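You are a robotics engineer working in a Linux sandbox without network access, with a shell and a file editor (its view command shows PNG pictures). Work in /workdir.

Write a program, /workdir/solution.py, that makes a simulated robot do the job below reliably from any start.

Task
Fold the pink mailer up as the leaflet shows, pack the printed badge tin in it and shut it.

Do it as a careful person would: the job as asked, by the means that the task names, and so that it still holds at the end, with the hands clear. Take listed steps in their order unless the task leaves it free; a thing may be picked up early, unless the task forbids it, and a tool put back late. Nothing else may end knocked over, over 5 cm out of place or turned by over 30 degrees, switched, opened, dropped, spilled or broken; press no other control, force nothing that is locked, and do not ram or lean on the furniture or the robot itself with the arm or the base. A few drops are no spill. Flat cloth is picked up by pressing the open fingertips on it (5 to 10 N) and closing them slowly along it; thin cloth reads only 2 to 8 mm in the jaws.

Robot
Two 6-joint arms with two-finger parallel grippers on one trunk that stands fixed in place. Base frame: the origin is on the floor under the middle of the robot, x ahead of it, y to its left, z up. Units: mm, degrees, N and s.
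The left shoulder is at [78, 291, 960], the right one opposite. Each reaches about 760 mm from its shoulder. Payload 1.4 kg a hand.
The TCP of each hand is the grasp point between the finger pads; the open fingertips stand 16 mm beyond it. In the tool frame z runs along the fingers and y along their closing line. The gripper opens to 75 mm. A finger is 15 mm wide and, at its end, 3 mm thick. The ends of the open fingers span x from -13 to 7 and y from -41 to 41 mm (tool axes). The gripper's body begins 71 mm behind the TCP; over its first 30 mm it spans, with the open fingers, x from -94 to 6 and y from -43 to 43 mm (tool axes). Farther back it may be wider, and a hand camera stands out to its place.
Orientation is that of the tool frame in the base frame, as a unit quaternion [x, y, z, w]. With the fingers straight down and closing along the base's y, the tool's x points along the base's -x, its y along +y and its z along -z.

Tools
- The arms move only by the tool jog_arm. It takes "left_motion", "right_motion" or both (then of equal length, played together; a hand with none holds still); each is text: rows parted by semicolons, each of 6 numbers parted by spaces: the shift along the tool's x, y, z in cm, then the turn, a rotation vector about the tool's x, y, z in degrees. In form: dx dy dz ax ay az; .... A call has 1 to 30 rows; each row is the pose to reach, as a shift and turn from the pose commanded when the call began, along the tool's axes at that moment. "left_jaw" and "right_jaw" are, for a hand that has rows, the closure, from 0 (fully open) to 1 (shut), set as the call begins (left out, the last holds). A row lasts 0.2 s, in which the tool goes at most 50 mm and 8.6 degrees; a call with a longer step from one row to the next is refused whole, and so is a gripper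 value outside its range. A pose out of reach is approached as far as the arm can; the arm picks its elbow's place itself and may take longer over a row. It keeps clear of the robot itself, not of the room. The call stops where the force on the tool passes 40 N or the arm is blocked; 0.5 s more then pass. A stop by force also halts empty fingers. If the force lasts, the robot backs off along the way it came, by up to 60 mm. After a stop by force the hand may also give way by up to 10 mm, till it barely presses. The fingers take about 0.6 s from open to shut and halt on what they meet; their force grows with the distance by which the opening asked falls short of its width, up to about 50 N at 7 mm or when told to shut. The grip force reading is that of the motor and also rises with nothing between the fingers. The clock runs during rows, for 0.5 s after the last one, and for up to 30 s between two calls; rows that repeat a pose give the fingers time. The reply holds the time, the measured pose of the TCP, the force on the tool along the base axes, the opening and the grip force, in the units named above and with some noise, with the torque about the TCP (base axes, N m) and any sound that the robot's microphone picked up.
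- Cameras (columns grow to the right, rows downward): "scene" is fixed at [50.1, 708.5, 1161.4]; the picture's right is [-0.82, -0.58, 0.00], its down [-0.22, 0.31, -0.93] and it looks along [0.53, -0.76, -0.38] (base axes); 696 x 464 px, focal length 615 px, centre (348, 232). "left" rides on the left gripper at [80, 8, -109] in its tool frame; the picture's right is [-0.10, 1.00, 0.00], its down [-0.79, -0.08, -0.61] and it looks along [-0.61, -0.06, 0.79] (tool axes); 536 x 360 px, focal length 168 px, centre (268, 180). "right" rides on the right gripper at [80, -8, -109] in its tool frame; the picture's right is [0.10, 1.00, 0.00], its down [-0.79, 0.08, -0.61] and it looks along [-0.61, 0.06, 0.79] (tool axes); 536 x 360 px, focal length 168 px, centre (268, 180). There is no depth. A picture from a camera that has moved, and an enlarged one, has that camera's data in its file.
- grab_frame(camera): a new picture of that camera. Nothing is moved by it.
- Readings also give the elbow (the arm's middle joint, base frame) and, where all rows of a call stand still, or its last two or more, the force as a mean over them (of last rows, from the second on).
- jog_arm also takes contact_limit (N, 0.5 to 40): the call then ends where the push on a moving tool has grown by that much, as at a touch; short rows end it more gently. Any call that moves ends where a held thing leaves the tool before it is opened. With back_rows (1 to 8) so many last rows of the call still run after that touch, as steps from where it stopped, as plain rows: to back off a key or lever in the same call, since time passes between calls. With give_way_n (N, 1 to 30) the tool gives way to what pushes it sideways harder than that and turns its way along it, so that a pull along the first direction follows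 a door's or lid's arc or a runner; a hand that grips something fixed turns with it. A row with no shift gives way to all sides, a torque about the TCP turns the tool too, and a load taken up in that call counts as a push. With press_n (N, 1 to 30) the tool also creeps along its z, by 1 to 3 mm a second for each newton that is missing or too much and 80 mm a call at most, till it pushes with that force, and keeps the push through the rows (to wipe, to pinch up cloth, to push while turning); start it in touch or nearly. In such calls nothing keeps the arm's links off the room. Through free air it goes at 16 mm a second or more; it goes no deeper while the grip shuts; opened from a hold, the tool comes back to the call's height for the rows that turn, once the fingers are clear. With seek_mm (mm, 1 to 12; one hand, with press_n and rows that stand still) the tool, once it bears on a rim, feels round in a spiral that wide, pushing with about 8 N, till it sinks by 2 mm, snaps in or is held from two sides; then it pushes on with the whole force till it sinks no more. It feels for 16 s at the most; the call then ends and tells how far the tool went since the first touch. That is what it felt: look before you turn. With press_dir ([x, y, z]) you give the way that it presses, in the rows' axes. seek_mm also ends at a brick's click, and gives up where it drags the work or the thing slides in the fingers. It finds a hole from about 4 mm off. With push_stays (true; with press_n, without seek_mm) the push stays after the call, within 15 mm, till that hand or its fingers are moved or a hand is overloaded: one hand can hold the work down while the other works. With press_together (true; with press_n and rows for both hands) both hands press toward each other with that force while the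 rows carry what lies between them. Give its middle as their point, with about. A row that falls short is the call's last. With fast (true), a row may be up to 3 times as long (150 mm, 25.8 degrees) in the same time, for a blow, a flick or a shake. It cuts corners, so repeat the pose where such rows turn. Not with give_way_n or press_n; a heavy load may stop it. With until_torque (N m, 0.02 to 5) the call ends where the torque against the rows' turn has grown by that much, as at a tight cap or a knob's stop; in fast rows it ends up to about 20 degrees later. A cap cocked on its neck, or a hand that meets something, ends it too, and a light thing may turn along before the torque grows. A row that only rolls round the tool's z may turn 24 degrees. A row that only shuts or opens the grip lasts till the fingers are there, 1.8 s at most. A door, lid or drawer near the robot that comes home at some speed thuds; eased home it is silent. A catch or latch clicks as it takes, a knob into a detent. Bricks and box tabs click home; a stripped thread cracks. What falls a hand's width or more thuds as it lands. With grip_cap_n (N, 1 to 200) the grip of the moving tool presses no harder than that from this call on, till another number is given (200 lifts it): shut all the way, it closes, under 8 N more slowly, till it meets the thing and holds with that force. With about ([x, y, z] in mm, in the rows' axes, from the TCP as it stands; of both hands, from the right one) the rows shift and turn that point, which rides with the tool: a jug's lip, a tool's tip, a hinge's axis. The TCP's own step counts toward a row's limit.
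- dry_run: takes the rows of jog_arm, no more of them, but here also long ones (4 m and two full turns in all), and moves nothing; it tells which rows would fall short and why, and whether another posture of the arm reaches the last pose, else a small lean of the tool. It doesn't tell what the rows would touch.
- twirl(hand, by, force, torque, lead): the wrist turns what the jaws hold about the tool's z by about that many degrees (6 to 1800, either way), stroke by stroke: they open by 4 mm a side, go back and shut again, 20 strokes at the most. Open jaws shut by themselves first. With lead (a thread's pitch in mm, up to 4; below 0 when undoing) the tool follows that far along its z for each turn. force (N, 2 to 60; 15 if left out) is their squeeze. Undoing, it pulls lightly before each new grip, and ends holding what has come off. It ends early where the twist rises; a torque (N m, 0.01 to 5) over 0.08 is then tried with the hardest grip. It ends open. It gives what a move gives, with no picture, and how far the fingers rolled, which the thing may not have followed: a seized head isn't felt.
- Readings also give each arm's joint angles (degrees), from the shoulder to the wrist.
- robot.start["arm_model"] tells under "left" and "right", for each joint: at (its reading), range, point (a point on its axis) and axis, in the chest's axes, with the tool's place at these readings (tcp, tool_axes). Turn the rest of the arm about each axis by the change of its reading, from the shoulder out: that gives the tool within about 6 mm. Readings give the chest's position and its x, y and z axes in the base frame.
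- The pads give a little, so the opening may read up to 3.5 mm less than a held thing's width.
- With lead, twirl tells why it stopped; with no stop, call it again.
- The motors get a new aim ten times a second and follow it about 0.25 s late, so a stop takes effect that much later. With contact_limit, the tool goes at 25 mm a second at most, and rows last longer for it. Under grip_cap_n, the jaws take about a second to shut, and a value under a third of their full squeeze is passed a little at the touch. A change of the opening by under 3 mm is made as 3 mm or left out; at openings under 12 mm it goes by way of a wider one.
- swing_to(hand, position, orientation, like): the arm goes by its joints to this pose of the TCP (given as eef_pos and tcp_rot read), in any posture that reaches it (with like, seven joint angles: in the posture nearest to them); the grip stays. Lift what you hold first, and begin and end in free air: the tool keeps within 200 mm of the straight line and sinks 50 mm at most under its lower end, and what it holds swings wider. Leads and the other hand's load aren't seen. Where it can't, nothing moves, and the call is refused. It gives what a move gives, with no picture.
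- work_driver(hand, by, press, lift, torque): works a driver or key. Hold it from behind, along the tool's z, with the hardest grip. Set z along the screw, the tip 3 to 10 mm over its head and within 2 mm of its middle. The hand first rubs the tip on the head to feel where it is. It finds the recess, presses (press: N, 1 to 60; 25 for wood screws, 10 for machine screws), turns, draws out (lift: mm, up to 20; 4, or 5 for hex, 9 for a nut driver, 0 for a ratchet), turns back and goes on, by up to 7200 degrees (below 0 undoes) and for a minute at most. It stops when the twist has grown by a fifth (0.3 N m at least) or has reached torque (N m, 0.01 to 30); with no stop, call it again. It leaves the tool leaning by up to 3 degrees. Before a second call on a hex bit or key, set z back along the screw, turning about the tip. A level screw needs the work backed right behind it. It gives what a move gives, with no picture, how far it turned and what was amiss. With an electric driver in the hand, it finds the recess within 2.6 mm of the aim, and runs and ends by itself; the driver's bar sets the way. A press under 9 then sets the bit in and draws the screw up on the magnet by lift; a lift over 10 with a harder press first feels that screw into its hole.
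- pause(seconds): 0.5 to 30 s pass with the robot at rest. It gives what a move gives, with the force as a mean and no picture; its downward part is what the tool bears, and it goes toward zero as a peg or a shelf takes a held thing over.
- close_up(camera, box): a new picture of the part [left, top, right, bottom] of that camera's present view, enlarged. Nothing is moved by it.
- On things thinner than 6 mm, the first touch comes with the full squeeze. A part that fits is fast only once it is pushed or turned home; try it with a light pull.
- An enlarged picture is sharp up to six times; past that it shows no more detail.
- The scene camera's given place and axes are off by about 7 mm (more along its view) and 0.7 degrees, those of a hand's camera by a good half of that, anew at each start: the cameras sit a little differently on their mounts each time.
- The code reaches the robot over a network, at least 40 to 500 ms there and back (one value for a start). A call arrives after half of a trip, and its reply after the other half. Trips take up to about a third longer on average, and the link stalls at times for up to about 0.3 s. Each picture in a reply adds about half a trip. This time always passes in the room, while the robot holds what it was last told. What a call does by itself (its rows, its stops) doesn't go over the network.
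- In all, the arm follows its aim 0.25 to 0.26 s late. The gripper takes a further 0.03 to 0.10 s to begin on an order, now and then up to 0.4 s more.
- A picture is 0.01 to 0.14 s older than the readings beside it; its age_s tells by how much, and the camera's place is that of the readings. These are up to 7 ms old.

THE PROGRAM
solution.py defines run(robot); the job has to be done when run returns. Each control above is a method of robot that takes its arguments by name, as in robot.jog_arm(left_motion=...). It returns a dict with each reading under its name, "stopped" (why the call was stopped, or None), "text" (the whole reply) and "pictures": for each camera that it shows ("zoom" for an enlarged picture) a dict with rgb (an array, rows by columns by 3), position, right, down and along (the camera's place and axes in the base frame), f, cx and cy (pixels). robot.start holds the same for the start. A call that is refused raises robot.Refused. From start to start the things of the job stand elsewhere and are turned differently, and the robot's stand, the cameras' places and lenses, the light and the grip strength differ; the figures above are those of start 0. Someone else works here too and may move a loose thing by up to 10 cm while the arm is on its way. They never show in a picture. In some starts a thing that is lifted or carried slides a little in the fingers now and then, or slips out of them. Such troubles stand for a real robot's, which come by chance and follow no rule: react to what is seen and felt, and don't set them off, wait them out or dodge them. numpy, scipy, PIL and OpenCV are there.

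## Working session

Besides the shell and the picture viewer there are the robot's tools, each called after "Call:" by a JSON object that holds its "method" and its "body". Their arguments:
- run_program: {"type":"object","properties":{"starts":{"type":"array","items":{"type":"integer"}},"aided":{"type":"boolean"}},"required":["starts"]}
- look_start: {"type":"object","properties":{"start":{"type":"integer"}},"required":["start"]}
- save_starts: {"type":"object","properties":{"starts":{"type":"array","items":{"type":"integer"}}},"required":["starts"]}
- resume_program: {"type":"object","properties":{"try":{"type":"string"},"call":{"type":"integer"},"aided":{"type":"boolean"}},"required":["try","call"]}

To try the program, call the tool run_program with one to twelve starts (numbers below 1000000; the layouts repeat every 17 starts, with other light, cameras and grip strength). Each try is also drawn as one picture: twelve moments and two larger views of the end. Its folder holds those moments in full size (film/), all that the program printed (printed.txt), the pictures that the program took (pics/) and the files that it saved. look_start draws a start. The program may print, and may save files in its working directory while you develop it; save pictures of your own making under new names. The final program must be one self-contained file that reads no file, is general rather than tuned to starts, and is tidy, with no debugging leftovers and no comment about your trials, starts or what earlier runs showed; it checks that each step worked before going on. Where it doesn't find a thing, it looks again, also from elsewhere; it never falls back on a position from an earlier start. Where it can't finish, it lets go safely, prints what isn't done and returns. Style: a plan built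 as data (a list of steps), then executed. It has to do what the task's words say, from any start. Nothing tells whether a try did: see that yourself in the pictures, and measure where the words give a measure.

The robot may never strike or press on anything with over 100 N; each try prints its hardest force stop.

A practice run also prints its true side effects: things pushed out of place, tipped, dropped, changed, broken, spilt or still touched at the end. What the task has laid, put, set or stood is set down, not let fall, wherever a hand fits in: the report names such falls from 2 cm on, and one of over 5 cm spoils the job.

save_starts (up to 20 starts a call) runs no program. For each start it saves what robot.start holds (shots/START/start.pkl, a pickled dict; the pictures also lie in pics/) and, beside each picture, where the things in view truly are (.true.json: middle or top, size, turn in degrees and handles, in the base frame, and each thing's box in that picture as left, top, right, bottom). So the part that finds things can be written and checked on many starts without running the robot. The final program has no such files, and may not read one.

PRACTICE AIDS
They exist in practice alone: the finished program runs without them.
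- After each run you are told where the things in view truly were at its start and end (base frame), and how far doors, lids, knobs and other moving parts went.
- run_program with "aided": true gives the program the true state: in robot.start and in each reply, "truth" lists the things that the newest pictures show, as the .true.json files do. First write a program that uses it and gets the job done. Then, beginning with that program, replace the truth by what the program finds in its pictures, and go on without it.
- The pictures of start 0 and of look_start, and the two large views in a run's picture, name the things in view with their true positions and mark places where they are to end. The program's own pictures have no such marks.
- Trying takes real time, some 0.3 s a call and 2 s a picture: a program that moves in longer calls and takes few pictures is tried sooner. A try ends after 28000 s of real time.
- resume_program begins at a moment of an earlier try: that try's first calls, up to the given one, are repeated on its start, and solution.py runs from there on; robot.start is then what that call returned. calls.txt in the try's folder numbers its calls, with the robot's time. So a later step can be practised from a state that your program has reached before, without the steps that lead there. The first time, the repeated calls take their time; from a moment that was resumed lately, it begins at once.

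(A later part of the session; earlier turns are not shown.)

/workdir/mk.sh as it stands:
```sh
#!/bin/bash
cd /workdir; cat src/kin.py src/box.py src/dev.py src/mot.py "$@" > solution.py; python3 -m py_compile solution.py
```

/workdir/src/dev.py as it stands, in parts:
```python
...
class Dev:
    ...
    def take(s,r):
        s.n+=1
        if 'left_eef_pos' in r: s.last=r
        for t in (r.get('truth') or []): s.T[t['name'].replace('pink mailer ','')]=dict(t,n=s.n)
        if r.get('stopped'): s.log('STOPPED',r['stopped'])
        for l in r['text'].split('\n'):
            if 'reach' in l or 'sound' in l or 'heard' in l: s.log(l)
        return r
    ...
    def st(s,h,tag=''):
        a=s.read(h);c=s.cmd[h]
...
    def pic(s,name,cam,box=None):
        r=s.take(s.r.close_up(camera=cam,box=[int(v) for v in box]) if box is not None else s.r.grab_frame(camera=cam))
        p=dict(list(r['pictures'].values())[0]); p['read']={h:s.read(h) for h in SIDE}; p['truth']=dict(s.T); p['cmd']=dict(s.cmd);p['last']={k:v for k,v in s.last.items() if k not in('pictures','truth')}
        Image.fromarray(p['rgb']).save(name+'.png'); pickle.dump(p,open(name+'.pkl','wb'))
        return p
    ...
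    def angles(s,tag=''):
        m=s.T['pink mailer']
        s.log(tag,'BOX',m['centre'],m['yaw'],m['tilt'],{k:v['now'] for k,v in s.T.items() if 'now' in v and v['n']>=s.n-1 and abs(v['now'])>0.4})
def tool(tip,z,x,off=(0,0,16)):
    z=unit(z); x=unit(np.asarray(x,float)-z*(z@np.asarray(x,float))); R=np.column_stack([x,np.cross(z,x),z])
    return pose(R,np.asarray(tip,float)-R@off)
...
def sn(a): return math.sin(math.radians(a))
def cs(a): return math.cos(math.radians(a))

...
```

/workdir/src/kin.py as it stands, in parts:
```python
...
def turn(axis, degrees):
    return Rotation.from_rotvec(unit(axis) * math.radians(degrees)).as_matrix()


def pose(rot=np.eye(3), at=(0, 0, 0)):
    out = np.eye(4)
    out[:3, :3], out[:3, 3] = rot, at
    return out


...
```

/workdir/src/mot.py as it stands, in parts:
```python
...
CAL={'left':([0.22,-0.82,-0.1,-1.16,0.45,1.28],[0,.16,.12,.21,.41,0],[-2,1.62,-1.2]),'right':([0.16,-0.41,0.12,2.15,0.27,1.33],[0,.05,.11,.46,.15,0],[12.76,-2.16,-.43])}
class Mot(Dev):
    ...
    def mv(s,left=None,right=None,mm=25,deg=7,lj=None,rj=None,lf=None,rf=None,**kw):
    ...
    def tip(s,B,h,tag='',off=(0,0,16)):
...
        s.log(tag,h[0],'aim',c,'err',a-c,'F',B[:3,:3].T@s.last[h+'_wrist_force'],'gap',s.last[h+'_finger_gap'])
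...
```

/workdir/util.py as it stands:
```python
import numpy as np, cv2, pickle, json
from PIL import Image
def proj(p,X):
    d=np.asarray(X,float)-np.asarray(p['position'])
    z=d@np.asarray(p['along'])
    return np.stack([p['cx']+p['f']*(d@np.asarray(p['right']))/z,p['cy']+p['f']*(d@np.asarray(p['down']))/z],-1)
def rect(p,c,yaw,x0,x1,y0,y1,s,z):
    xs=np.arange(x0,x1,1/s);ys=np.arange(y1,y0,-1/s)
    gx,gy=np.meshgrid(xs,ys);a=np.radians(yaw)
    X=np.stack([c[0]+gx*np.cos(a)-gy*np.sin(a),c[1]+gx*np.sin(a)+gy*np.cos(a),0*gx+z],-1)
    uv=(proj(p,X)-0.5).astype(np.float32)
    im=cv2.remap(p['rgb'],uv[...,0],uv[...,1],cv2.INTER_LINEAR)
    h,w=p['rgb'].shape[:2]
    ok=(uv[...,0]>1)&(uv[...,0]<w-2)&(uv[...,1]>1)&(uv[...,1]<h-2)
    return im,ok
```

View /workdir/tmp/a.png

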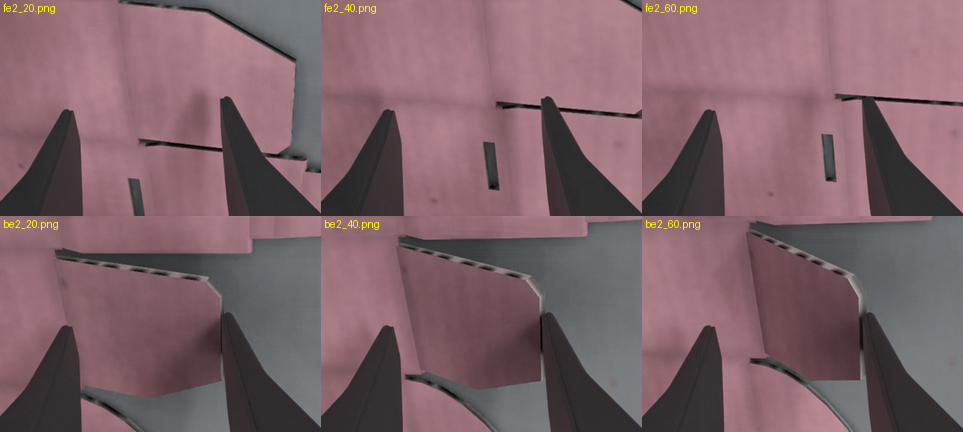

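```bash
cd /workdir; cat >> src/mot.py <<'E'
RESUME=None
def _take(s,r,_t=Dev.take):
    r=_t(s,r)
    if hasattr(s,'aim'):
        s.states=getattr(s,'states',{}); s.states[s.n]=pickle.dumps({k:getattr(s,k) for k in ('cmd','aim','way','push','T','n')}); pickle.dump(s.states,open('states.pkl','wb'))
    return r
Mot.take=_take
def begin(robot):
    d=Mot(robot)
    if RESUME:
        d.__dict__.update(pickle.loads(RESUME))
    return d
_i=Dev.__init__
def _init(s,robot):
    if 'left_eef_pos' not in robot.start:
        class Rb:
            start=robot.pause(seconds=.5)
            def __getattr__(self,k): return getattr(robot,k)
        _i(s,Rb()); global RESUME; st=pickle.loads(RESUME); st['n']+=1; RESUME=pickle.dumps(st)
    else: _i(s,robot)
Dev.__init__=_init
E
cat > res.sh <<'E'
#!/bin/bash
# res.sh run call exp
cd /workdir; python3 -c "
import pickle,glob; print('RESUME='+repr(pickle.load(open(glob.glob('runs/$1*/states.pkl')[0],'rb'))[$2]))" > tmp/resume.py; ./mk.sh tmp/resume.py $3
E
chmod +x res.sh
cat > exp/e5.py <<'E'
def run(robot):
    d=begin(robot); B=pose(turn(Z,-92.9),[350.1,52,740]); W=lambda v:B[:3,:3]@v
    Rr=lambda p:B@tool(p,[-sn(25),0,-cs(25)],X)
    d.mv(right=Rr([70,0,60]),left=B@tool([-150,-60,70],[.5,0,-.87],-Y),rj=0)
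    d.mv(right=Rr([70,0,6]),mm=10); d.mv(rf=[0,0,-20]); d.tip(B,'right')
    o=(0,20,16)
    nm,tilt,x0,y,f='fe',10,-143,-78,8
    L=lambda p,t=tilt:B@tool(p,[sn(t),0,-cs(t)],-Y,o)
    d.mv(left=L([x0-6,y,50]),lj=1-40/75)
    d.mv(left=[L([x0-6,y,6])],mm=12)
    d.mv(left=[L([x0-6,y,0.8]),L([x0,y,0.5]),L([x0+1,y,0])],mm=2,lf=[Z*0,Z*0,W([f,0,-2])]); d.tip(B,'left','',o)
    A=range(0,61,5)
    d.mv(left=[L([-90-52*cs(a),y,0.8+52*sn(a)]) for a in A],lf=[W([f*cs(a),0,-f*sn(a)]) for a in A],mm=5); d.tip(B,'left','',o)
    d.pic('a','left');d.angles()
    d.mv(lf=Z*0)
    d.mv(left=[L([x0-30,y,70])],mm=8)
    d.pic('b','left');d.angles()
    L=lambda p,t=45:B@tool(p,[sn(t),0,-cs(t)],-Y)
    P=lambda a,r=42:L([-90-r*cs(a)-4*sn(a),y,1.4+r*sn(a)-4*cs(a)])
    d.mv(left=[L([-165,y,50]),L([-160,y,8]),L([-140,y,8])],lj=1,mm=12)
    last=25
    for top in (70,90,110,130,150):
        d.mv(left=[P(a) for a in range(last,top+1,5)],mm=8);d.tip(B,'left')
        d.pic(f'c{top}','left');d.angles()
        last=top-45
        d.mv(left=[P(a) for a in range(top,last-1,-15)],mm=8)
        d.pic(f'd{top}','left');d.angles()
    d.take(robot.pause(seconds=30)); d.pic('e','left');d.angles()
E
./mk.sh exp/e5.py
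```

```text
(no output)
```

Call:
{"method": "run_program", "body": {"starts": [10], "aided": true}}

```text
start 10: the program ran to its end; ended at 98 s after 34 calls; force stops 0; side effects: shop mailer is still touched; shop mailer left front ear is still touched; picture: runs/012_start10/film.png
truly, at the start (base frame, mm): pink mailer middle [350.0, 52.0, 741.0], turned -93.0 degrees; printed badge tin middle [387.0, -255.0, 752.0], turned 137.0 degrees; pink mailer inside top [354.0, 52.0, 743.0], turned -93.0 degrees; pink mailer front wall middle [267.0, 56.0, 741.0], turned to 0.0 degrees (shut 90.0, open 0.0); pink mailer right inner wall middle [341.0, -127.0, 741.0], turned to 0.0 degrees (shut 90.0, open 0.0); pink mailer left outer wall middle [356.0, 172.0, 741.0], turned to -0.0 degrees (shut 90.0, open 0.0); pink mailer left front ear middle [274.0, 171.0, 741.0], turned to -0.0 degrees (shut 90.0, open 0.0); pink mailer right wall top middle [343.0, -98.0, 741.0], turned to 0.0 degrees (shut 90.0, open 0.0); pink mailer back wall middle [433.0, 48.0, 741.0], turned to -0.0 degrees (shut 90.0, open 0.0); pink mailer left wall top middle [357.0, 202.0, 741.0], turned to 0.0 degrees (shut 90.0, open 0.0); pink mailer right outer wall middle [344.0, -68.0, 741.0], turned to -0.0 degrees (shut 90.0, open 0.0); pink mailer left back ear middle [437.0, 163.0, 741.0], turned to 0.0 degrees (shut 90.0, open 0.0); pink mailer right front ear middle [263.0, -58.0, 741.0], turned to -0.0 degrees (shut 90.0, open 0.0); pink mailer left inner wall middle [359.0, 231.0, 741.0], turned to 0.0 degrees (shut 90.0, open 0.0); pink mailer right back ear middle [426.0, -66.0, 741.0], turned to 0.0 degrees (shut 90.0, open 0.0); pink mailer lid middle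 [514.0, 44.0, 741.0], turned to -0.0 degrees (shut 90.0, open 0.0)
truly, at the end (base frame, mm): pink mailer middle [350.0, 52.0, 741.0], turned -93.0 degrees; pink mailer inside top [354.0, 52.0, 743.0], turned -93.0 degrees; pink mailer left front ear middle [272.0, 141.0, 766.0], turned to 101.0 degrees (shut 90.0, open 0.0); pink mailer right outer wall middle [344.0, -68.0, 741.0], turned to 0.0 degrees (shut 90.0, open 0.0); pink mailer right wall top middle [343.0, -98.0, 741.0], turned to -0.0 degrees (shut 90.0, open 0.0); pink mailer right front ear middle [263.0, -59.0, 742.0], turned to -0.0 degrees (shut 90.0, open 0.0); pink mailer right back ear middle [426.0, -66.0, 741.0], turned to 0.0 degrees (shut 90.0, open 0.0); pink mailer left outer wall middle [355.0, 172.0, 741.0], turned to -0.0 degrees (shut 90.0, open 0.0); pink mailer right inner wall middle [342.0, -127.0, 741.0], turned to -0.0 degrees (shut 90.0, open 0.0); pink mailer left wall top middle [356.0, 202.0, 741.0], turned to -0.0 degrees (shut 90.0, open 0.0); pink mailer front wall middle [267.0, 55.0, 742.0], turned to 0.1 degrees (shut 90.0, open 0.0); pink mailer back wall middle [433.0, 48.0, 741.0], turned to 0.0 degrees (shut 90.0, open 0.0); pink mailer left inner wall middle [358.0, 231.0, 741.0], turned to 0.0 degrees (shut 90.0, open 0.0); pink mailer left back ear middle [436.0, 163.0, 742.0], turned to -0.0 degrees (shut 90.0, open 0.0); pink mailer right lid wing middle [511.0, -57.0, 741.0], turned to 0.0 degrees (shut 90.0, open 0.0); pink mailer lid middle [514.0, 45.0, 741.0], turned to -0.0 degrees (shut 90.0, open 0.0)
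truly, parts that move: pink mailer front wall turns from 90 (shut) to 0 (open) degrees: 0 at the start, 0 to 0.2 on the way, 0.1 at the end; pink mailer right inner wall turns from 90 (shut) to 0 (open) degrees: 0 at the start, 0 to 0 on the way, -0 at the end; pink mailer left outer wall turns from 90 (shut) to 0 (open) degrees: -0 at the start, -0 to -0 on the way, -0 at the end; pink mailer left front ear turns from 90 (shut) to 0 (open) degrees: -0 at the start, -0 to 144.6 on the way, 101 at the end; pink mailer right wall top turns from 90 (shut) to 0 (open) degrees: 0 at the start, 0 to 0 on the way, -0 at the end; pink mailer back wall turns from 90 (shut) to 0 (open) degrees: -0 at the start, -0 to -0 on the way, 0 at the end; pink mailer left wall top turns from 90 (shut) to 0 (open) degrees: 0 at the start, 0 to 0 on the way, -0 at the end; pink mailer right outer wall turns from 90 (shut) to 0 (open) degrees: -0 at the start, -0 to -0 on the way, 0 at the end
```

```bash
cd /workdir; R=$(ls -d runs/* | tail -1); cat $R/log.txt
```

```text
[3]  r aim [70.  0.  6.] err [ 3.7 -4.6 -3.5] F [ 0.2 -0.2 21.2] gap 75.0
[6]  l aim [-142.  -78.    0.] err [ 2.4  0.5 -0. ] F [-9.1 -1.7  4.4] gap 40.7
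[7]  l aim [-116.   -78.    45.8] err [-5.5 -0.8 -5.1] F [-6.1 -0.6 -0.3] gap 40.2
[8]  BOX [350.0, 52.0, 741.0] -93.0 0 {'left front ear': 50.5}
[11]  BOX [350.0, 52.0, 741.0] -93.0 0 {'left front ear': 23.4}
[13]  l aim [-108.1  -78.    39.5] err [-0.9  0.6 -2.3] F [-1.8  1.5 -2. ] gap 0.0
[14]  BOX [350.0, 52.0, 741.0] -93.0 0 {'left front ear': 66.8}
[16]  BOX [350.0, 52.0, 741.0] -93.0 0 {'left front ear': 33.5}
[17]  l aim [-94.  -78.   43.4] err [-1.5  0.6 -1.9] F [-1.6  2.5 -2.7] gap 0.0
[18]  BOX [350.0, 52.0, 741.0] -93.0 0 {'left front ear': 86.0}
[20]  BOX [350.0, 52.0, 741.0] -93.0 0 {'left front ear': 46.6}
[21]  l aim [-79.4 -78.   42.2] err [-1.4 -0.4 -1.9] F [-2.7  0.3  0.8] gap 0.0
[22]  BOX [350.0, 52.0, 741.0] -93.0 0 {'left front ear': 106.0}
[24]  BOX [350.0, 52.0, 741.0] -93.0 0 {'left front ear': 63.5}
[25]  l aim [-66.1 -78.   36.1] err [-0.8  0.1  0.2] F [-2.3 -0.1  2.3] gap 0.0
[26]  BOX [350.0, 52.0, 741.0] -93.0 0 {'left front ear': 124.7}
[28]  BOX [350.0, 52.0, 741.0] -93.0 0 {'left front ear': 83.3}
[29]  l aim [-55.6 -78.   25.9] err [-0.8 -0.8  0.5] F [-0.9  0.2  0.7] gap 0.0
[30]  BOX [350.0, 52.0, 741.0] -93.0 0 {'left front ear': 144.6}
[32]  BOX [350.0, 52.0, 741.0] -93.0 0 {'left front ear': 101.8}
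[34]  BOX [350.0, 52.0, 741.0] -93.0 0 {'left front ear': 101.0}
```

```bash
cd /workdir
python3 - <<'E'
from util import *
from PIL import ImageDraw
M=Image.new('RGB',(6*280,3*400))
for i in range(17):
    d=pickle.load(open(f'shots/{i}/start.pkl','rb'))
    im,ok=rect(d['pictures']['scene'],[0,0],0,100,900,-500,640,.35,740)
    I=Image.fromarray(im);D=ImageDraw.Draw(I)
    for x in range(200,900,100): D.line([((x-100)*.35,0),((x-100)*.35,400)],fill=(255,255,0) if x%200==0 else (90,90,0))
    D.line([(0,640*.35),(280,640*.35)],fill=(0,255,0)); D.text((3,3),str(i),fill=(0,255,255))
    M.paste(I,((i%6)*280,(i//6)*400))
M.save('tmp/a.png')
E
```

```text
(no output)
```

View /workdir/tmp/a.png

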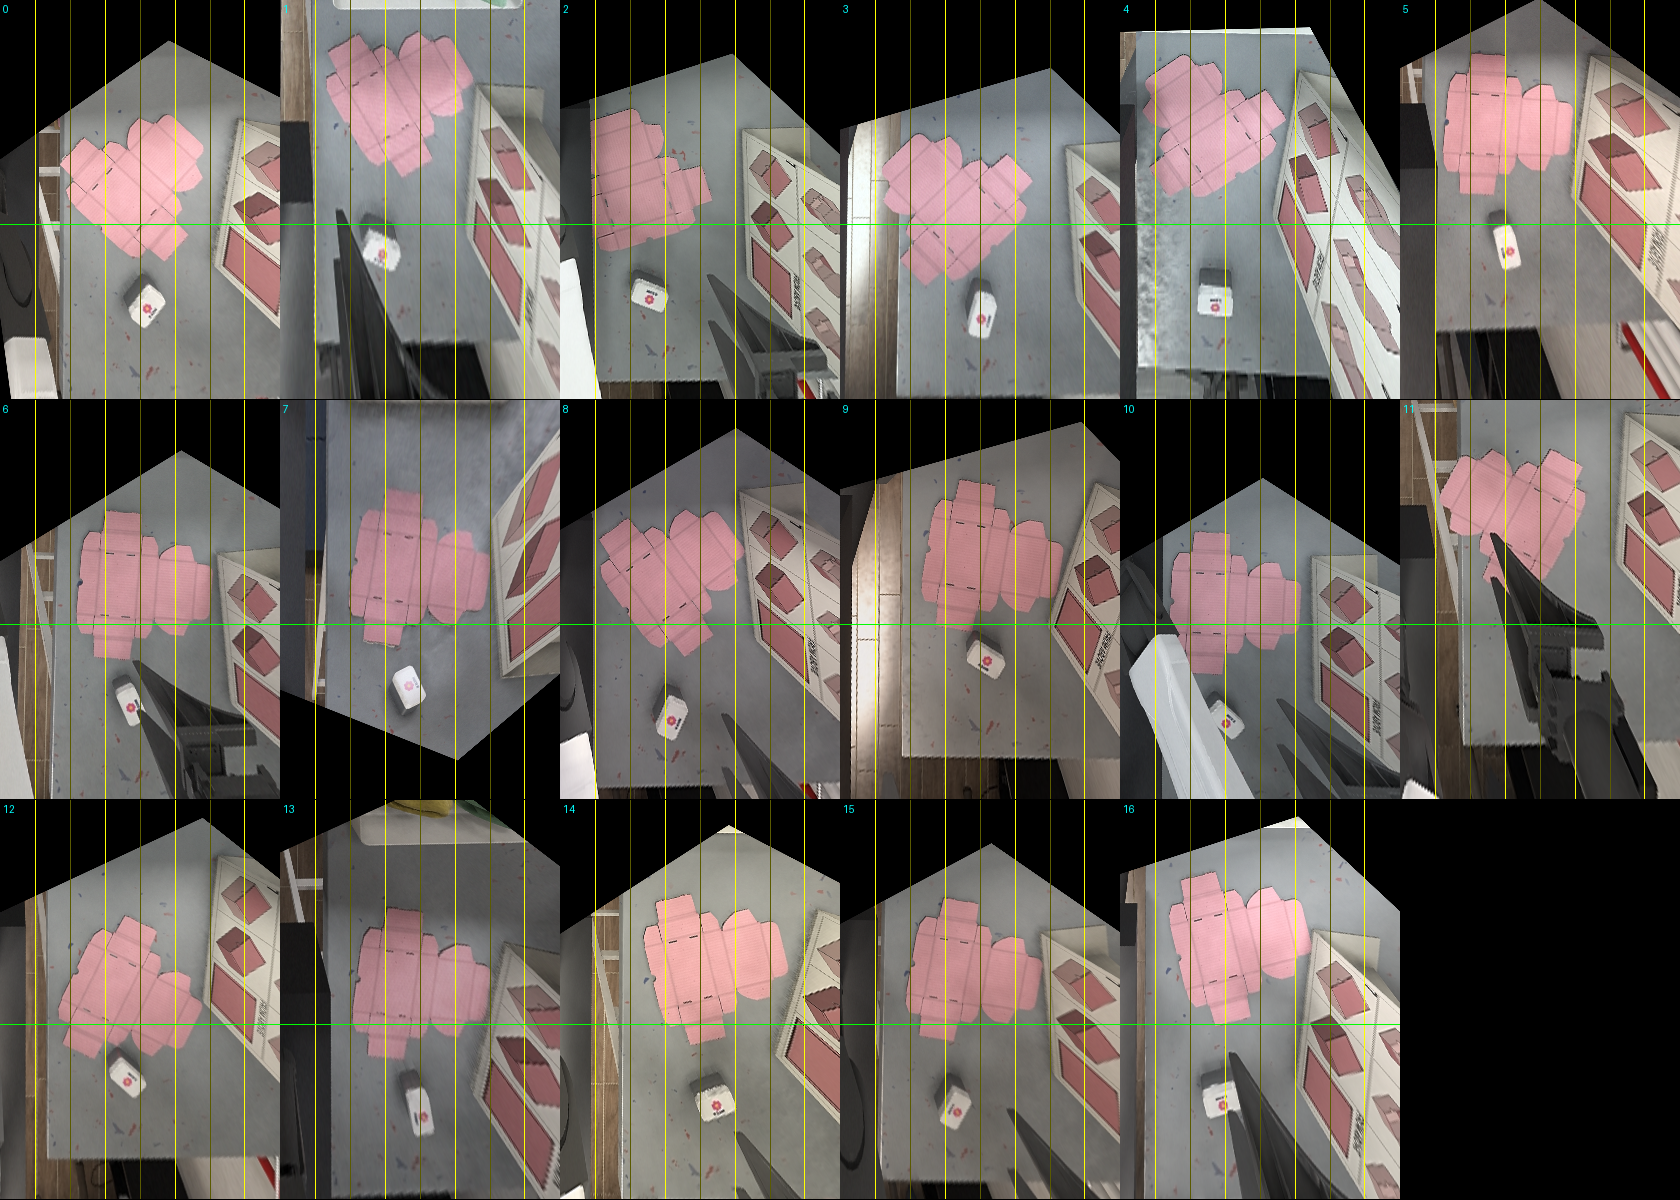

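```bash
cd /workdir && ls && ls src exp runs && cat src/kin.py src/box.py
```

```text
__pycache__
calib1.py
calib2.py
calib3.py
exp
mk.sh
mont.py
pics
res.sh
runs
shots
solution.py
src
start0
tmp
util.py
exp:
e1.py
e2.py
e3.py
e4.py
e5.py

runs:
002_start14
003_start9
004_start9
005_start10
006_start10
007_start10
007_start27
008_start10
009_start10
010_start10
011_start10
012_start10

src:
box.py
dev.py
kin.py
mot.py
import math

import cv2
import numpy as np
from scipy.spatial.transform import Rotation, Slerp

SIDE = {"left": 1.0, "right": -1.0}
TABLE = 740.0


def unit(v):
    v = np.asarray(v, float)
    return v / np.linalg.norm(v)


def turn(axis, degrees):
    return Rotation.from_rotvec(unit(axis) * math.radians(degrees)).as_matrix()


def pose(rot=np.eye(3), at=(0, 0, 0)):
    out = np.eye(4)
    out[:3, :3], out[:3, 3] = rot, at
    return out


def apply(frame, points):
    return np.asarray(points, float) @ frame[:3, :3].T + frame[:3, 3]


inv = np.linalg.inv
X, Y, Z = np.eye(3)

HAND_DOWN = np.diag([-1.0, 1.0, -1.0])
JOINT_RANGE = np.array([[-148, 173], [-88, 118], [2, 175], [-88, 88], [2, 178], [-118, 118]], float)
UPPER_ARM, FOREARM, FOREARM_RISE = 264.0, math.hypot(245, 60), math.atan2(60, 245)
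WRIST_LINK, WRIST_IN_TOOL = 74.0, np.array([-44.0, 0.0, -166.3])


def arm_points(hand, q):
    """Shoulder, elbow, the two wrist points and the tool pose at six joint angles."""
    s = SIDE[hand]
    rot = turn(Z, -s * q[0])
    shoulder = np.array([60, 300 * s, 960]) + 20 * rot[:, 0]
    rot = rot @ turn(Y, q[1])
    elbow = shoulder + UPPER_ARM * rot[:, 2]
    rot = rot @ turn(Y, q[2] - 90)
    wrist = elbow + rot @ [245, 0, 60]
    rot = rot @ turn(Y, q[3] - 90)
    hub = wrist - WRIST_LINK * rot[:, 2]
    rot = rot @ turn(X, s * (q[4] - 90)) @ turn(Z, s * q[5]) @ HAND_DOWN
    return shoulder, elbow, wrist, hub, pose(rot, hub - rot @ WRIST_IN_TOOL)


def joints(hand, tool):
    """Joint angles that give a tool pose, and their least distance from a limit in degrees."""
    s = SIDE[hand]
    hub = apply(tool, WRIST_IN_TOOL) - [60, 300 * s, 960]
    azimuth = math.degrees(math.atan2(hub[1], hub[0]))
    m = turn(Z, -azimuth) @ tool[:3, :3] @ HAND_DOWN
    pitch, lean, roll = math.atan2(m[0, 2], m[2, 2]), -math.asin(np.clip(m[1, 2], -1, 1)), math.atan2(m[1, 0], m[1, 1])
    out = math.hypot(hub[0], hub[1]) - 20 + WRIST_LINK * math.sin(pitch)
    up = hub[2] + WRIST_LINK * math.cos(pitch)
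    lacking = math.hypot(out, up) - (UPPER_ARM + FOREARM - 2)
    bend = math.acos(np.clip((out ** 2 + up ** 2 - UPPER_ARM ** 2 - FOREARM ** 2) / (2 * UPPER_ARM * FOREARM), -1, 1))
    lift = math.atan2(out, up) - math.atan2(FOREARM * math.sin(bend), UPPER_ARM + FOREARM * math.cos(bend))
    elbow = bend + FOREARM_RISE
    q = np.degrees([0, lift, elbow, pitch - lift - elbow + math.pi, s * lean + math.pi / 2, s * roll])
    q[0] = -s * azimuth
    q[3] = (q[3] + 180) % 360 - 180
    return q, min((q - JOINT_RANGE[:, 0]).min(), (JOINT_RANGE[:, 1] - q).min(), -lacking / 2)


def jacobian(hand, q, point):
    """How a point on the tool moves (mm) and the tool turns (rad) for a radian of each joint."""
    s = SIDE[hand]
    shoulder, elbow, wrist, hub, tool = arm_points(hand, q)
    across = turn(Z, -s * q[0])[:, 1]
    axes = np.array([-s * Z, across, across, across, s * np.cross(across, unit(wrist - hub)), -s * tool[:3, 2]])
    centres = np.array([(60, 300 * s, 960), shoulder, elbow, wrist, hub, hub])
    return np.vstack([np.cross(axes, point - centres).T, axes.T])


# The mailer's own frame: origin on the table under the middle of its floor, x to its right, y toward the lid.
BOARD = 2.8


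def both_halves(half):
    return half + [(-x, y) for x, y in reversed(half) if x]


def die_cut():
    """Panels of the flat blank: name -> (parent, point on the crease, way out from the crease, outline)."""
    ear = [(91, 60.1), (139.2, 60.3), (143, 64.2), (143, 91.5), (117.4, 105.8), (91, 107.3)]
    wing = [(82.9, 112.6), (89.8, 114.2), (96.3, 117.5), (105.7, 125.7), (112.1, 133.6), (123.4, 152.5),
            (126.7, 160), (126.7, 197.9), (82.9, 213.4)]
    inner = [(153.3, 53.6), (204.8, 50.6), (204.8, 41.2), (207.8, 38.7), (207.8, 20.9), (204.8, 18.5)]
    outer = [(93.2, 56.5), (99.4, 58), (147.1, 58)]
    panels = {
        "floor": (None, (0, 0), (0, 0), both_halves([(93.2, -56.5), (93.2, 56.5)])),
        "front": ("floor", (0, -56.5), (0, -1), both_halves(
            [(0, -98.3), (4.7, -99.3), (9.6, -104), (10.9, -109.3), (91, -109.3), (91, -56.5)])),
        "back": ("floor", (0, 56.5), (0, 1), both_halves([(91, 56.5), (91, 109.4)])),
        "lid": ("back", (0, 109.4), (0, 1), both_halves([(82.9, 109.4), (82.9, 219.9)])),
        "tuck": ("lid", (0, 219.1), (0, 1), both_halves(
            [(77.8, 219.9), (77.8, 246.4), (76.5, 253), (71.9, 260.1), (64.7, 265), (57.1, 266.8)])),
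    }
    for side, s in (("left", -1), ("right", 1)):
        for name, parent, crease, outline in (
                ("front ear", "front", 90.0, [(x, -y) for x, y in ear]),
                ("back ear", "back", 90.0, ear),
                ("wing", "lid", 81.9, wing),
                ("outer", "floor", 93.2, outer + [(x, -y) for x, y in reversed(outer)]),
                ("top", side + " outer", 146.3, [(147.1, 53.6), (153.3, 53.6), (153.3, -53.6), (147.1, -53.6)]),
                ("inner", side + " top", 153.3, inner + [(x, -y) for x, y in reversed(inner)])):
            panels[f"{side} {name}"] = (parent, (s * crease, 0), (s, 0), [(s * x, y) for x, y in outline])
    for name, (parent, crease, way, outline) in panels.items():
        outline = np.array(outline, float)
        if cv2.contourArea(outline.astype(np.float32), True) < 0:
            outline = outline[::-1]
        panels[name] = (parent, np.array([*crease, BOARD / 2]), np.array([*way, 0.0]), outline)
    return panels


PANELS = die_cut()
SLOTS = [np.array([(84.7, 18), (89.6, 18), (89.6, 41.6), (84.7, 41.6)]) * (sx, sy) for sx in (-1, 1) for sy in (-1, 1)]


def panel_frames(angles):
    """For each panel, the move that takes it from the flat blank to its place at these crease angles."""
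    frames = {"floor": np.eye(4)}
    for name, (parent, crease, way, _) in PANELS.items():
        if parent:
            rot = turn((way[1], -way[0], 0), angles.get(name, 0.0))
            frames[name] = frames[parent] @ pose(rot, crease - rot @ crease)
    return frames
```

```bash
cd /workdir && cat src/dev.py src/mot.py mk.sh res.sh exp/e5.py
```

```text
import pickle
from PIL import Image
np.set_printoptions(precision=1,suppress=True,linewidth=200)
def between(a,b,t):
    r=Rotation.from_matrix(a[:3,:3].T@b[:3,:3]).as_rotvec()
    return pose(a[:3,:3]@Rotation.from_rotvec(r*t).as_matrix(),a[:3,3]*(1-t)+b[:3,3]*t)
def gap(a,b):
    return np.linalg.norm(a[:3,3]-b[:3,3]),np.degrees(Rotation.from_matrix(a[:3,:3].T@b[:3,:3]).magnitude())
class Dev:
    def __init__(s,robot):
        s.r=robot; s.last=robot.start; s.P={}; s.T={}; s.n=0; s.f=open('log.txt','w')
        s.cmd={h:s.read(h) for h in SIDE}; s.take(robot.start); s.n=0
    def log(s,*a): print(f'[{s.n}]',*a,file=s.f,flush=True)
    def take(s,r):
        s.n+=1
        if 'left_eef_pos' in r: s.last=r
        for t in (r.get('truth') or []): s.T[t['name'].replace('pink mailer ','')]=dict(t,n=s.n)
        if r.get('stopped'): s.log('STOPPED',r['stopped'])
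        for l in r['text'].split('\n'):
            if 'reach' in l or 'sound' in l or 'heard' in l: s.log(l)
        return r
    def read(s,h):
        return pose(Rotation.from_quat(s.last[h+'_tcp_rot']).as_matrix(),s.last[h+'_eef_pos'])
    def swing(s,h,T):
        s.take(s.r.swing_to(hand=h,position=T[:3,3].tolist(),orientation=Rotation.from_matrix(T[:3,:3]).as_quat().tolist()))
        s.cmd[h]=T
    def go(s,left=None,right=None,mm=30,deg=8,lj=None,rj=None,**kw):
        paths={h:([p] if isinstance(p,np.ndarray) else list(p)) for h,p in (('left',left),('right',right)) if p is not None}
        jaw={'left':lj,'right':rj}
        for h in SIDE:
            if jaw[h] is not None and h not in paths: paths[h]=[s.cmd[h]]
        n=max(map(len,paths.values()))
        for h in paths: paths[h]=[s.cmd[h]]+paths[h]+[paths[h][-1]]*(n-len(paths[h]))
        rows={h:[] for h in paths}
        for i in range(n):
            k=max(1,max(int(np.ceil(max(np.divide(gap(p[i],p[i+1]),(mm,deg))))) for p in paths.values()))
            for h,p in paths.items(): rows[h]+=[between(p[i],p[i+1],(j+1)/k) for j in range(k)]
        N=len(rows[h])
        for a in range(0,N,30):
            args=dict(kw)
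            for h in rows:
                D=[inv(s.cmd[h])@T for T in rows[h][a:a+30]]
                args[h+'_motion']=';'.join(' '.join(f'{v:.4f}' for v in [*d[:3,3]/10,*Rotation.from_matrix(d[:3,:3]).as_rotvec(degrees=True)]) for d in D)
                if jaw[h] is not None: args[h+'_jaw']=jaw[h]
                s.cmd[h]=rows[h][a:a+30][-1]
            r=s.take(s.r.jog_arm(**args))
            if r['stopped'] or 'out of reach' in r['text']:
                for h in rows: s.cmd[h]=s.read(h)
                break
        return r
    def st(s,h,tag=''):
        a=s.read(h);c=s.cmd[h]
        s.log(tag,h,'cmd',c[:3,3],'err',a[:3,3]-c[:3,3],Rotation.from_matrix(a[:3,:3]@c[:3,:3].T).as_rotvec(degrees=True),'F',s.last[h+'_wrist_force'],'gap',s.last[h+'_finger_gap'])
    def pic(s,name,cam,box=None):
        r=s.take(s.r.close_up(camera=cam,box=[int(v) for v in box]) if box is not None else s.r.grab_frame(camera=cam))
        p=dict(list(r['pictures'].values())[0]); p['read']={h:s.read(h) for h in SIDE}; p['truth']=dict(s.T); p['cmd']=dict(s.cmd);p['last']={k:v for k,v in s.last.items() if k not in('pictures','truth')}
        Image.fromarray(p['rgb']).save(name+'.png'); pickle.dump(p,open(name+'.pkl','wb'))
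        return p
    def zoom(s,name,at,size):
        p=s.scene; d=np.asarray(at)-p['position']; z=d@p['along']
        u=p['cx']+p['f']*(d@p['right'])/z; v=p['cy']+p['f']*(d@p['down'])/z; w=min(size*p['f']/z/2,347)
        u=np.clip(u,w,696-w);v=np.clip(v,w*2/3,464-w*2/3)
        return s.pic(name,'scene',[u-w,v-w*2/3,u+w,v+w*2/3])
    def angles(s,tag=''):
        m=s.T['pink mailer']
        s.log(tag,'BOX',m['centre'],m['yaw'],m['tilt'],{k:v['now'] for k,v in s.T.items() if 'now' in v and v['n']>=s.n-1 and abs(v['now'])>0.4})
def tool(tip,z,x,off=(0,0,16)):
    z=unit(z); x=unit(np.asarray(x,float)-z*(z@np.asarray(x,float))); R=np.column_stack([x,np.cross(z,x),z])
    return pose(R,np.asarray(tip,float)-R@off)
def boxframe(d):
    m=d.T['pink mailer']; return pose(turn(Z,m['yaw']),[m['centre'][0],m['centre'][1],740])
def sn(a): return math.sin(math.radians(a))
def cs(a): return math.cos(math.radians(a))

def tipst(d,B,h,tag=''):
    a=apply(inv(B)@d.read(h),[0,0,16]);c=apply(inv(B)@d.cmd[h],[0,0,16])
    d.log(tag,h[0],'cmd',c,'is',a,'F',B[:3,:3].T@d.last[h+'_wrist_force'],'gap',d.last[h+'_finger_gap'])
STIFF=np.array([80,80,80,10,10,10.])
FLEX=np.array([0,.11,.10,.33,.29,0]); PLAY=np.array([.17,0,0,0,.05,.04]); DROP=np.array([0,0,0,.11,.07,0])
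def weight_arms(h,q):
    return jacobian(h,q,apply(arm_points(h,q)[-1],(-40,0,-115)))[:3].T@-Z/100
CAL={'left':([0.22,-0.82,-0.1,-1.16,0.45,1.28],[0,.16,.12,.21,.41,0],[-2,1.62,-1.2]),'right':([0.16,-0.41,0.12,2.15,0.27,1.33],[0,.05,.11,.46,.15,0],[12.76,-2.16,-.43])}
class Mot(Dev):
    def __init__(s,robot):
        super().__init__(robot); s.scene=SCENE
        s.way={h:np.zeros(6) for h in SIDE}; s.push={h:np.zeros(3) for h in SIDE}; s.aim={h:s.true(h) for h in SIDE}; s.rec=[]
    def q(s,h): return joints(h,s.read(h))[0]
    def off(s,h,q,way):
        g=weight_arms(h,q); return CAL[h][0]+CAL[h][1]*g+DROP*np.tanh(g*30)-PLAY*way
    def true(s,h):
        q=s.q(h); return pose(at=CAL[h][2])@arm_points(h,q+s.off(h,q,s.way[h]))[-1]
    def mv(s,left=None,right=None,mm=25,deg=7,lj=None,rj=None,lf=None,rf=None,**kw):
        paths={h:([p] if isinstance(p,np.ndarray) else list(p)) for h,p in (('left',left),('right',right)) if p is not None}
        jaw={'left':lj,'right':rj}; F={'left':lf,'right':rf}
        for h in SIDE:
            if (jaw[h] is not None or F[h] is not None) and h not in paths: paths[h]=[s.aim[h]]*3
        n=max(map(len,paths.values()))
        for h in paths: paths[h]=[s.aim[h]]+paths[h]+[paths[h][-1]]*(n-len(paths[h]))
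        rows={h:[] for h in paths}; fs={h:[] for h in paths}
        for h in paths:
            f=np.array(s.push[h] if F[h] is None else F[h],float).reshape(-1,3); F[h]=[s.push[h]]+list(f)+[f[-1]]*(n-len(f))
        for i in range(n):
            k=max(1,max(int(np.ceil(max(np.divide(gap(p[i],p[i+1]),(mm,deg))))) for p in paths.values()))
            k=max(k,max(int(np.ceil(np.linalg.norm(F[h][i+1]-F[h][i])/2.5)) for h in paths))
            for h,p in paths.items(): rows[h]+=[between(p[i],p[i+1],(j+1)/k) for j in range(k)]; fs[h]+=[F[h][i]+(F[h][i+1]-F[h][i])*(j+1)/k for j in range(k)]
        out={}
        for h in rows:
            q0=joints(h,pose(at=-np.array(CAL[h][2]))@s.aim[h])[0]; out[h]=[]; f1=fs[h][-1]; worst=99
            for i,T in enumerate(rows[h]):
                Tb=pose(at=-np.array(CAL[h][2]))@T
                q,m=joints(h,Tb); worst=min(worst,m); s.way[h]=np.clip(s.way[h]+(q-q0)/.08,-1,1); q0=q
                g=abs(weight_arms(h,q)); fr=np.array([.26,.22*g[1],.22*g[2],.45,.45,.42])
                f=fs[h][i]
                ff=np.degrees(jacobian(h,q,apply(Tb,[0,0,16]))[:3].T@f/1000/STIFF)
                qm=q-s.off(h,q,s.way[h]); qc=qm+fr*s.way[h]+ff
                out[h].append(arm_points(h,qc)[-1])
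            if worst<3: s.log('MARGIN',h,worst,q)
            s.aim[h]=rows[h][-1]; s.push[h]=f1; s.rec.append([h,qm,qc,s.way[h].copy(),f1,mm])
        r=s.go(left=out.get('left'),right=out.get('right'),mm=49,deg=8.5,lj=lj,rj=rj,**kw)
        for rec in s.rec[-len(rows):]: rec+=[s.q(rec[0]),s.last[rec[0]+'_wrist_force'],s.n]
        pickle.dump(s.rec,open('rec.pkl','wb'))
        if r['stopped'] or 'out of reach' in r['text']: raise SystemError('stopped')
        return r
    def tip(s,B,h,tag='',off=(0,0,16)):
        a=apply(inv(B)@s.true(h),off);c=apply(inv(B)@s.aim[h],off)
        s.log(tag,h[0],'aim',c,'err',a-c,'F',B[:3,:3].T@s.last[h+'_wrist_force'],'gap',s.last[h+'_finger_gap'])
SCENE={k:np.array(v) for k,v in {'position': [2.1, 612.1, 1208.1], 'right': [-0.8625, -0.5061, 0.0], 'down': [-0.2303, 0.3925, -0.8905], 'along': [0.4507, -0.768, -0.455], 'f': 607.3, 'cx': 348.0, 'cy': 232.0, 'age_s': 0.038}.items()}
RESUME=None
def _take(s,r,_t=Dev.take):
    r=_t(s,r)
    if hasattr(s,'aim'):
        s.states=getattr(s,'states',{}); s.states[s.n]=pickle.dumps({k:getattr(s,k) for k in ('cmd','aim','way','push','T','n')}); pickle.dump(s.states,open('states.pkl','wb'))
    return r
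Mot.take=_take
def begin(robot):
    d=Mot(robot)
    if RESUME:
        d.__dict__.update(pickle.loads(RESUME))
    return d
_i=Dev.__init__
def _init(s,robot):
    if 'left_eef_pos' not in robot.start:
        class Rb:
            start=robot.pause(seconds=.5)
            def __getattr__(self,k): return getattr(robot,k)
        _i(s,Rb()); global RESUME; st=pickle.loads(RESUME); st['n']+=1; RESUME=pickle.dumps(st)
    else: _i(s,robot)
Dev.__init__=_init
#!/bin/bash
cd /workdir; cat src/kin.py src/box.py src/dev.py src/mot.py "$@" > solution.py; python3 -m py_compile solution.py
#!/bin/bash
# res.sh run call exp
cd /workdir; python3 -c "
import pickle,glob; print('RESUME='+repr(pickle.load(open(glob.glob('runs/$1*/states.pkl')[0],'rb'))[$2]))" > tmp/resume.py; ./mk.sh tmp/resume.py $3
def run(robot):
    d=begin(robot); B=pose(turn(Z,-92.9),[350.1,52,740]); W=lambda v:B[:3,:3]@v
    Rr=lambda p:B@tool(p,[-sn(25),0,-cs(25)],X)
    d.mv(right=Rr([70,0,60]),left=B@tool([-150,-60,70],[.5,0,-.87],-Y),rj=0)
    d.mv(right=Rr([70,0,6]),mm=10); d.mv(rf=[0,0,-20]); d.tip(B,'right')
    o=(0,20,16)
    nm,tilt,x0,y,f='fe',10,-143,-78,8
    L=lambda p,t=tilt:B@tool(p,[sn(t),0,-cs(t)],-Y,o)
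    d.mv(left=L([x0-6,y,50]),lj=1-40/75)
    d.mv(left=[L([x0-6,y,6])],mm=12)
    d.mv(left=[L([x0-6,y,0.8]),L([x0,y,0.5]),L([x0+1,y,0])],mm=2,lf=[Z*0,Z*0,W([f,0,-2])]); d.tip(B,'left','',o)
    A=range(0,61,5)
    d.mv(left=[L([-90-52*cs(a),y,0.8+52*sn(a)]) for a in A],lf=[W([f*cs(a),0,-f*sn(a)]) for a in A],mm=5); d.tip(B,'left','',o)
    d.pic('a','left');d.angles()
    d.mv(lf=Z*0)
    d.mv(left=[L([x0-30,y,70])],mm=8)
    d.pic('b','left');d.angles()
    L=lambda p,t=45:B@tool(p,[sn(t),0,-cs(t)],-Y)
    P=lambda a,r=42:L([-90-r*cs(a)-4*sn(a),y,1.4+r*sn(a)-4*cs(a)])
    d.mv(left=[L([-165,y,50]),L([-160,y,8]),L([-140,y,8])],lj=1,mm=12)
    last=25
    for top in (70,90,110,130,150):
        d.mv(left=[P(a) for a in range(last,top+1,5)],mm=8);d.tip(B,'left')
        d.pic(f'c{top}','left');d.angles()
        last=top-45
        d.mv(left=[P(a) for a in range(top,last-1,-15)],mm=8)
        d.pic(f'd{top}','left');d.angles()
    d.take(robot.pause(seconds=30)); d.pic('e','left');d.angles()
```

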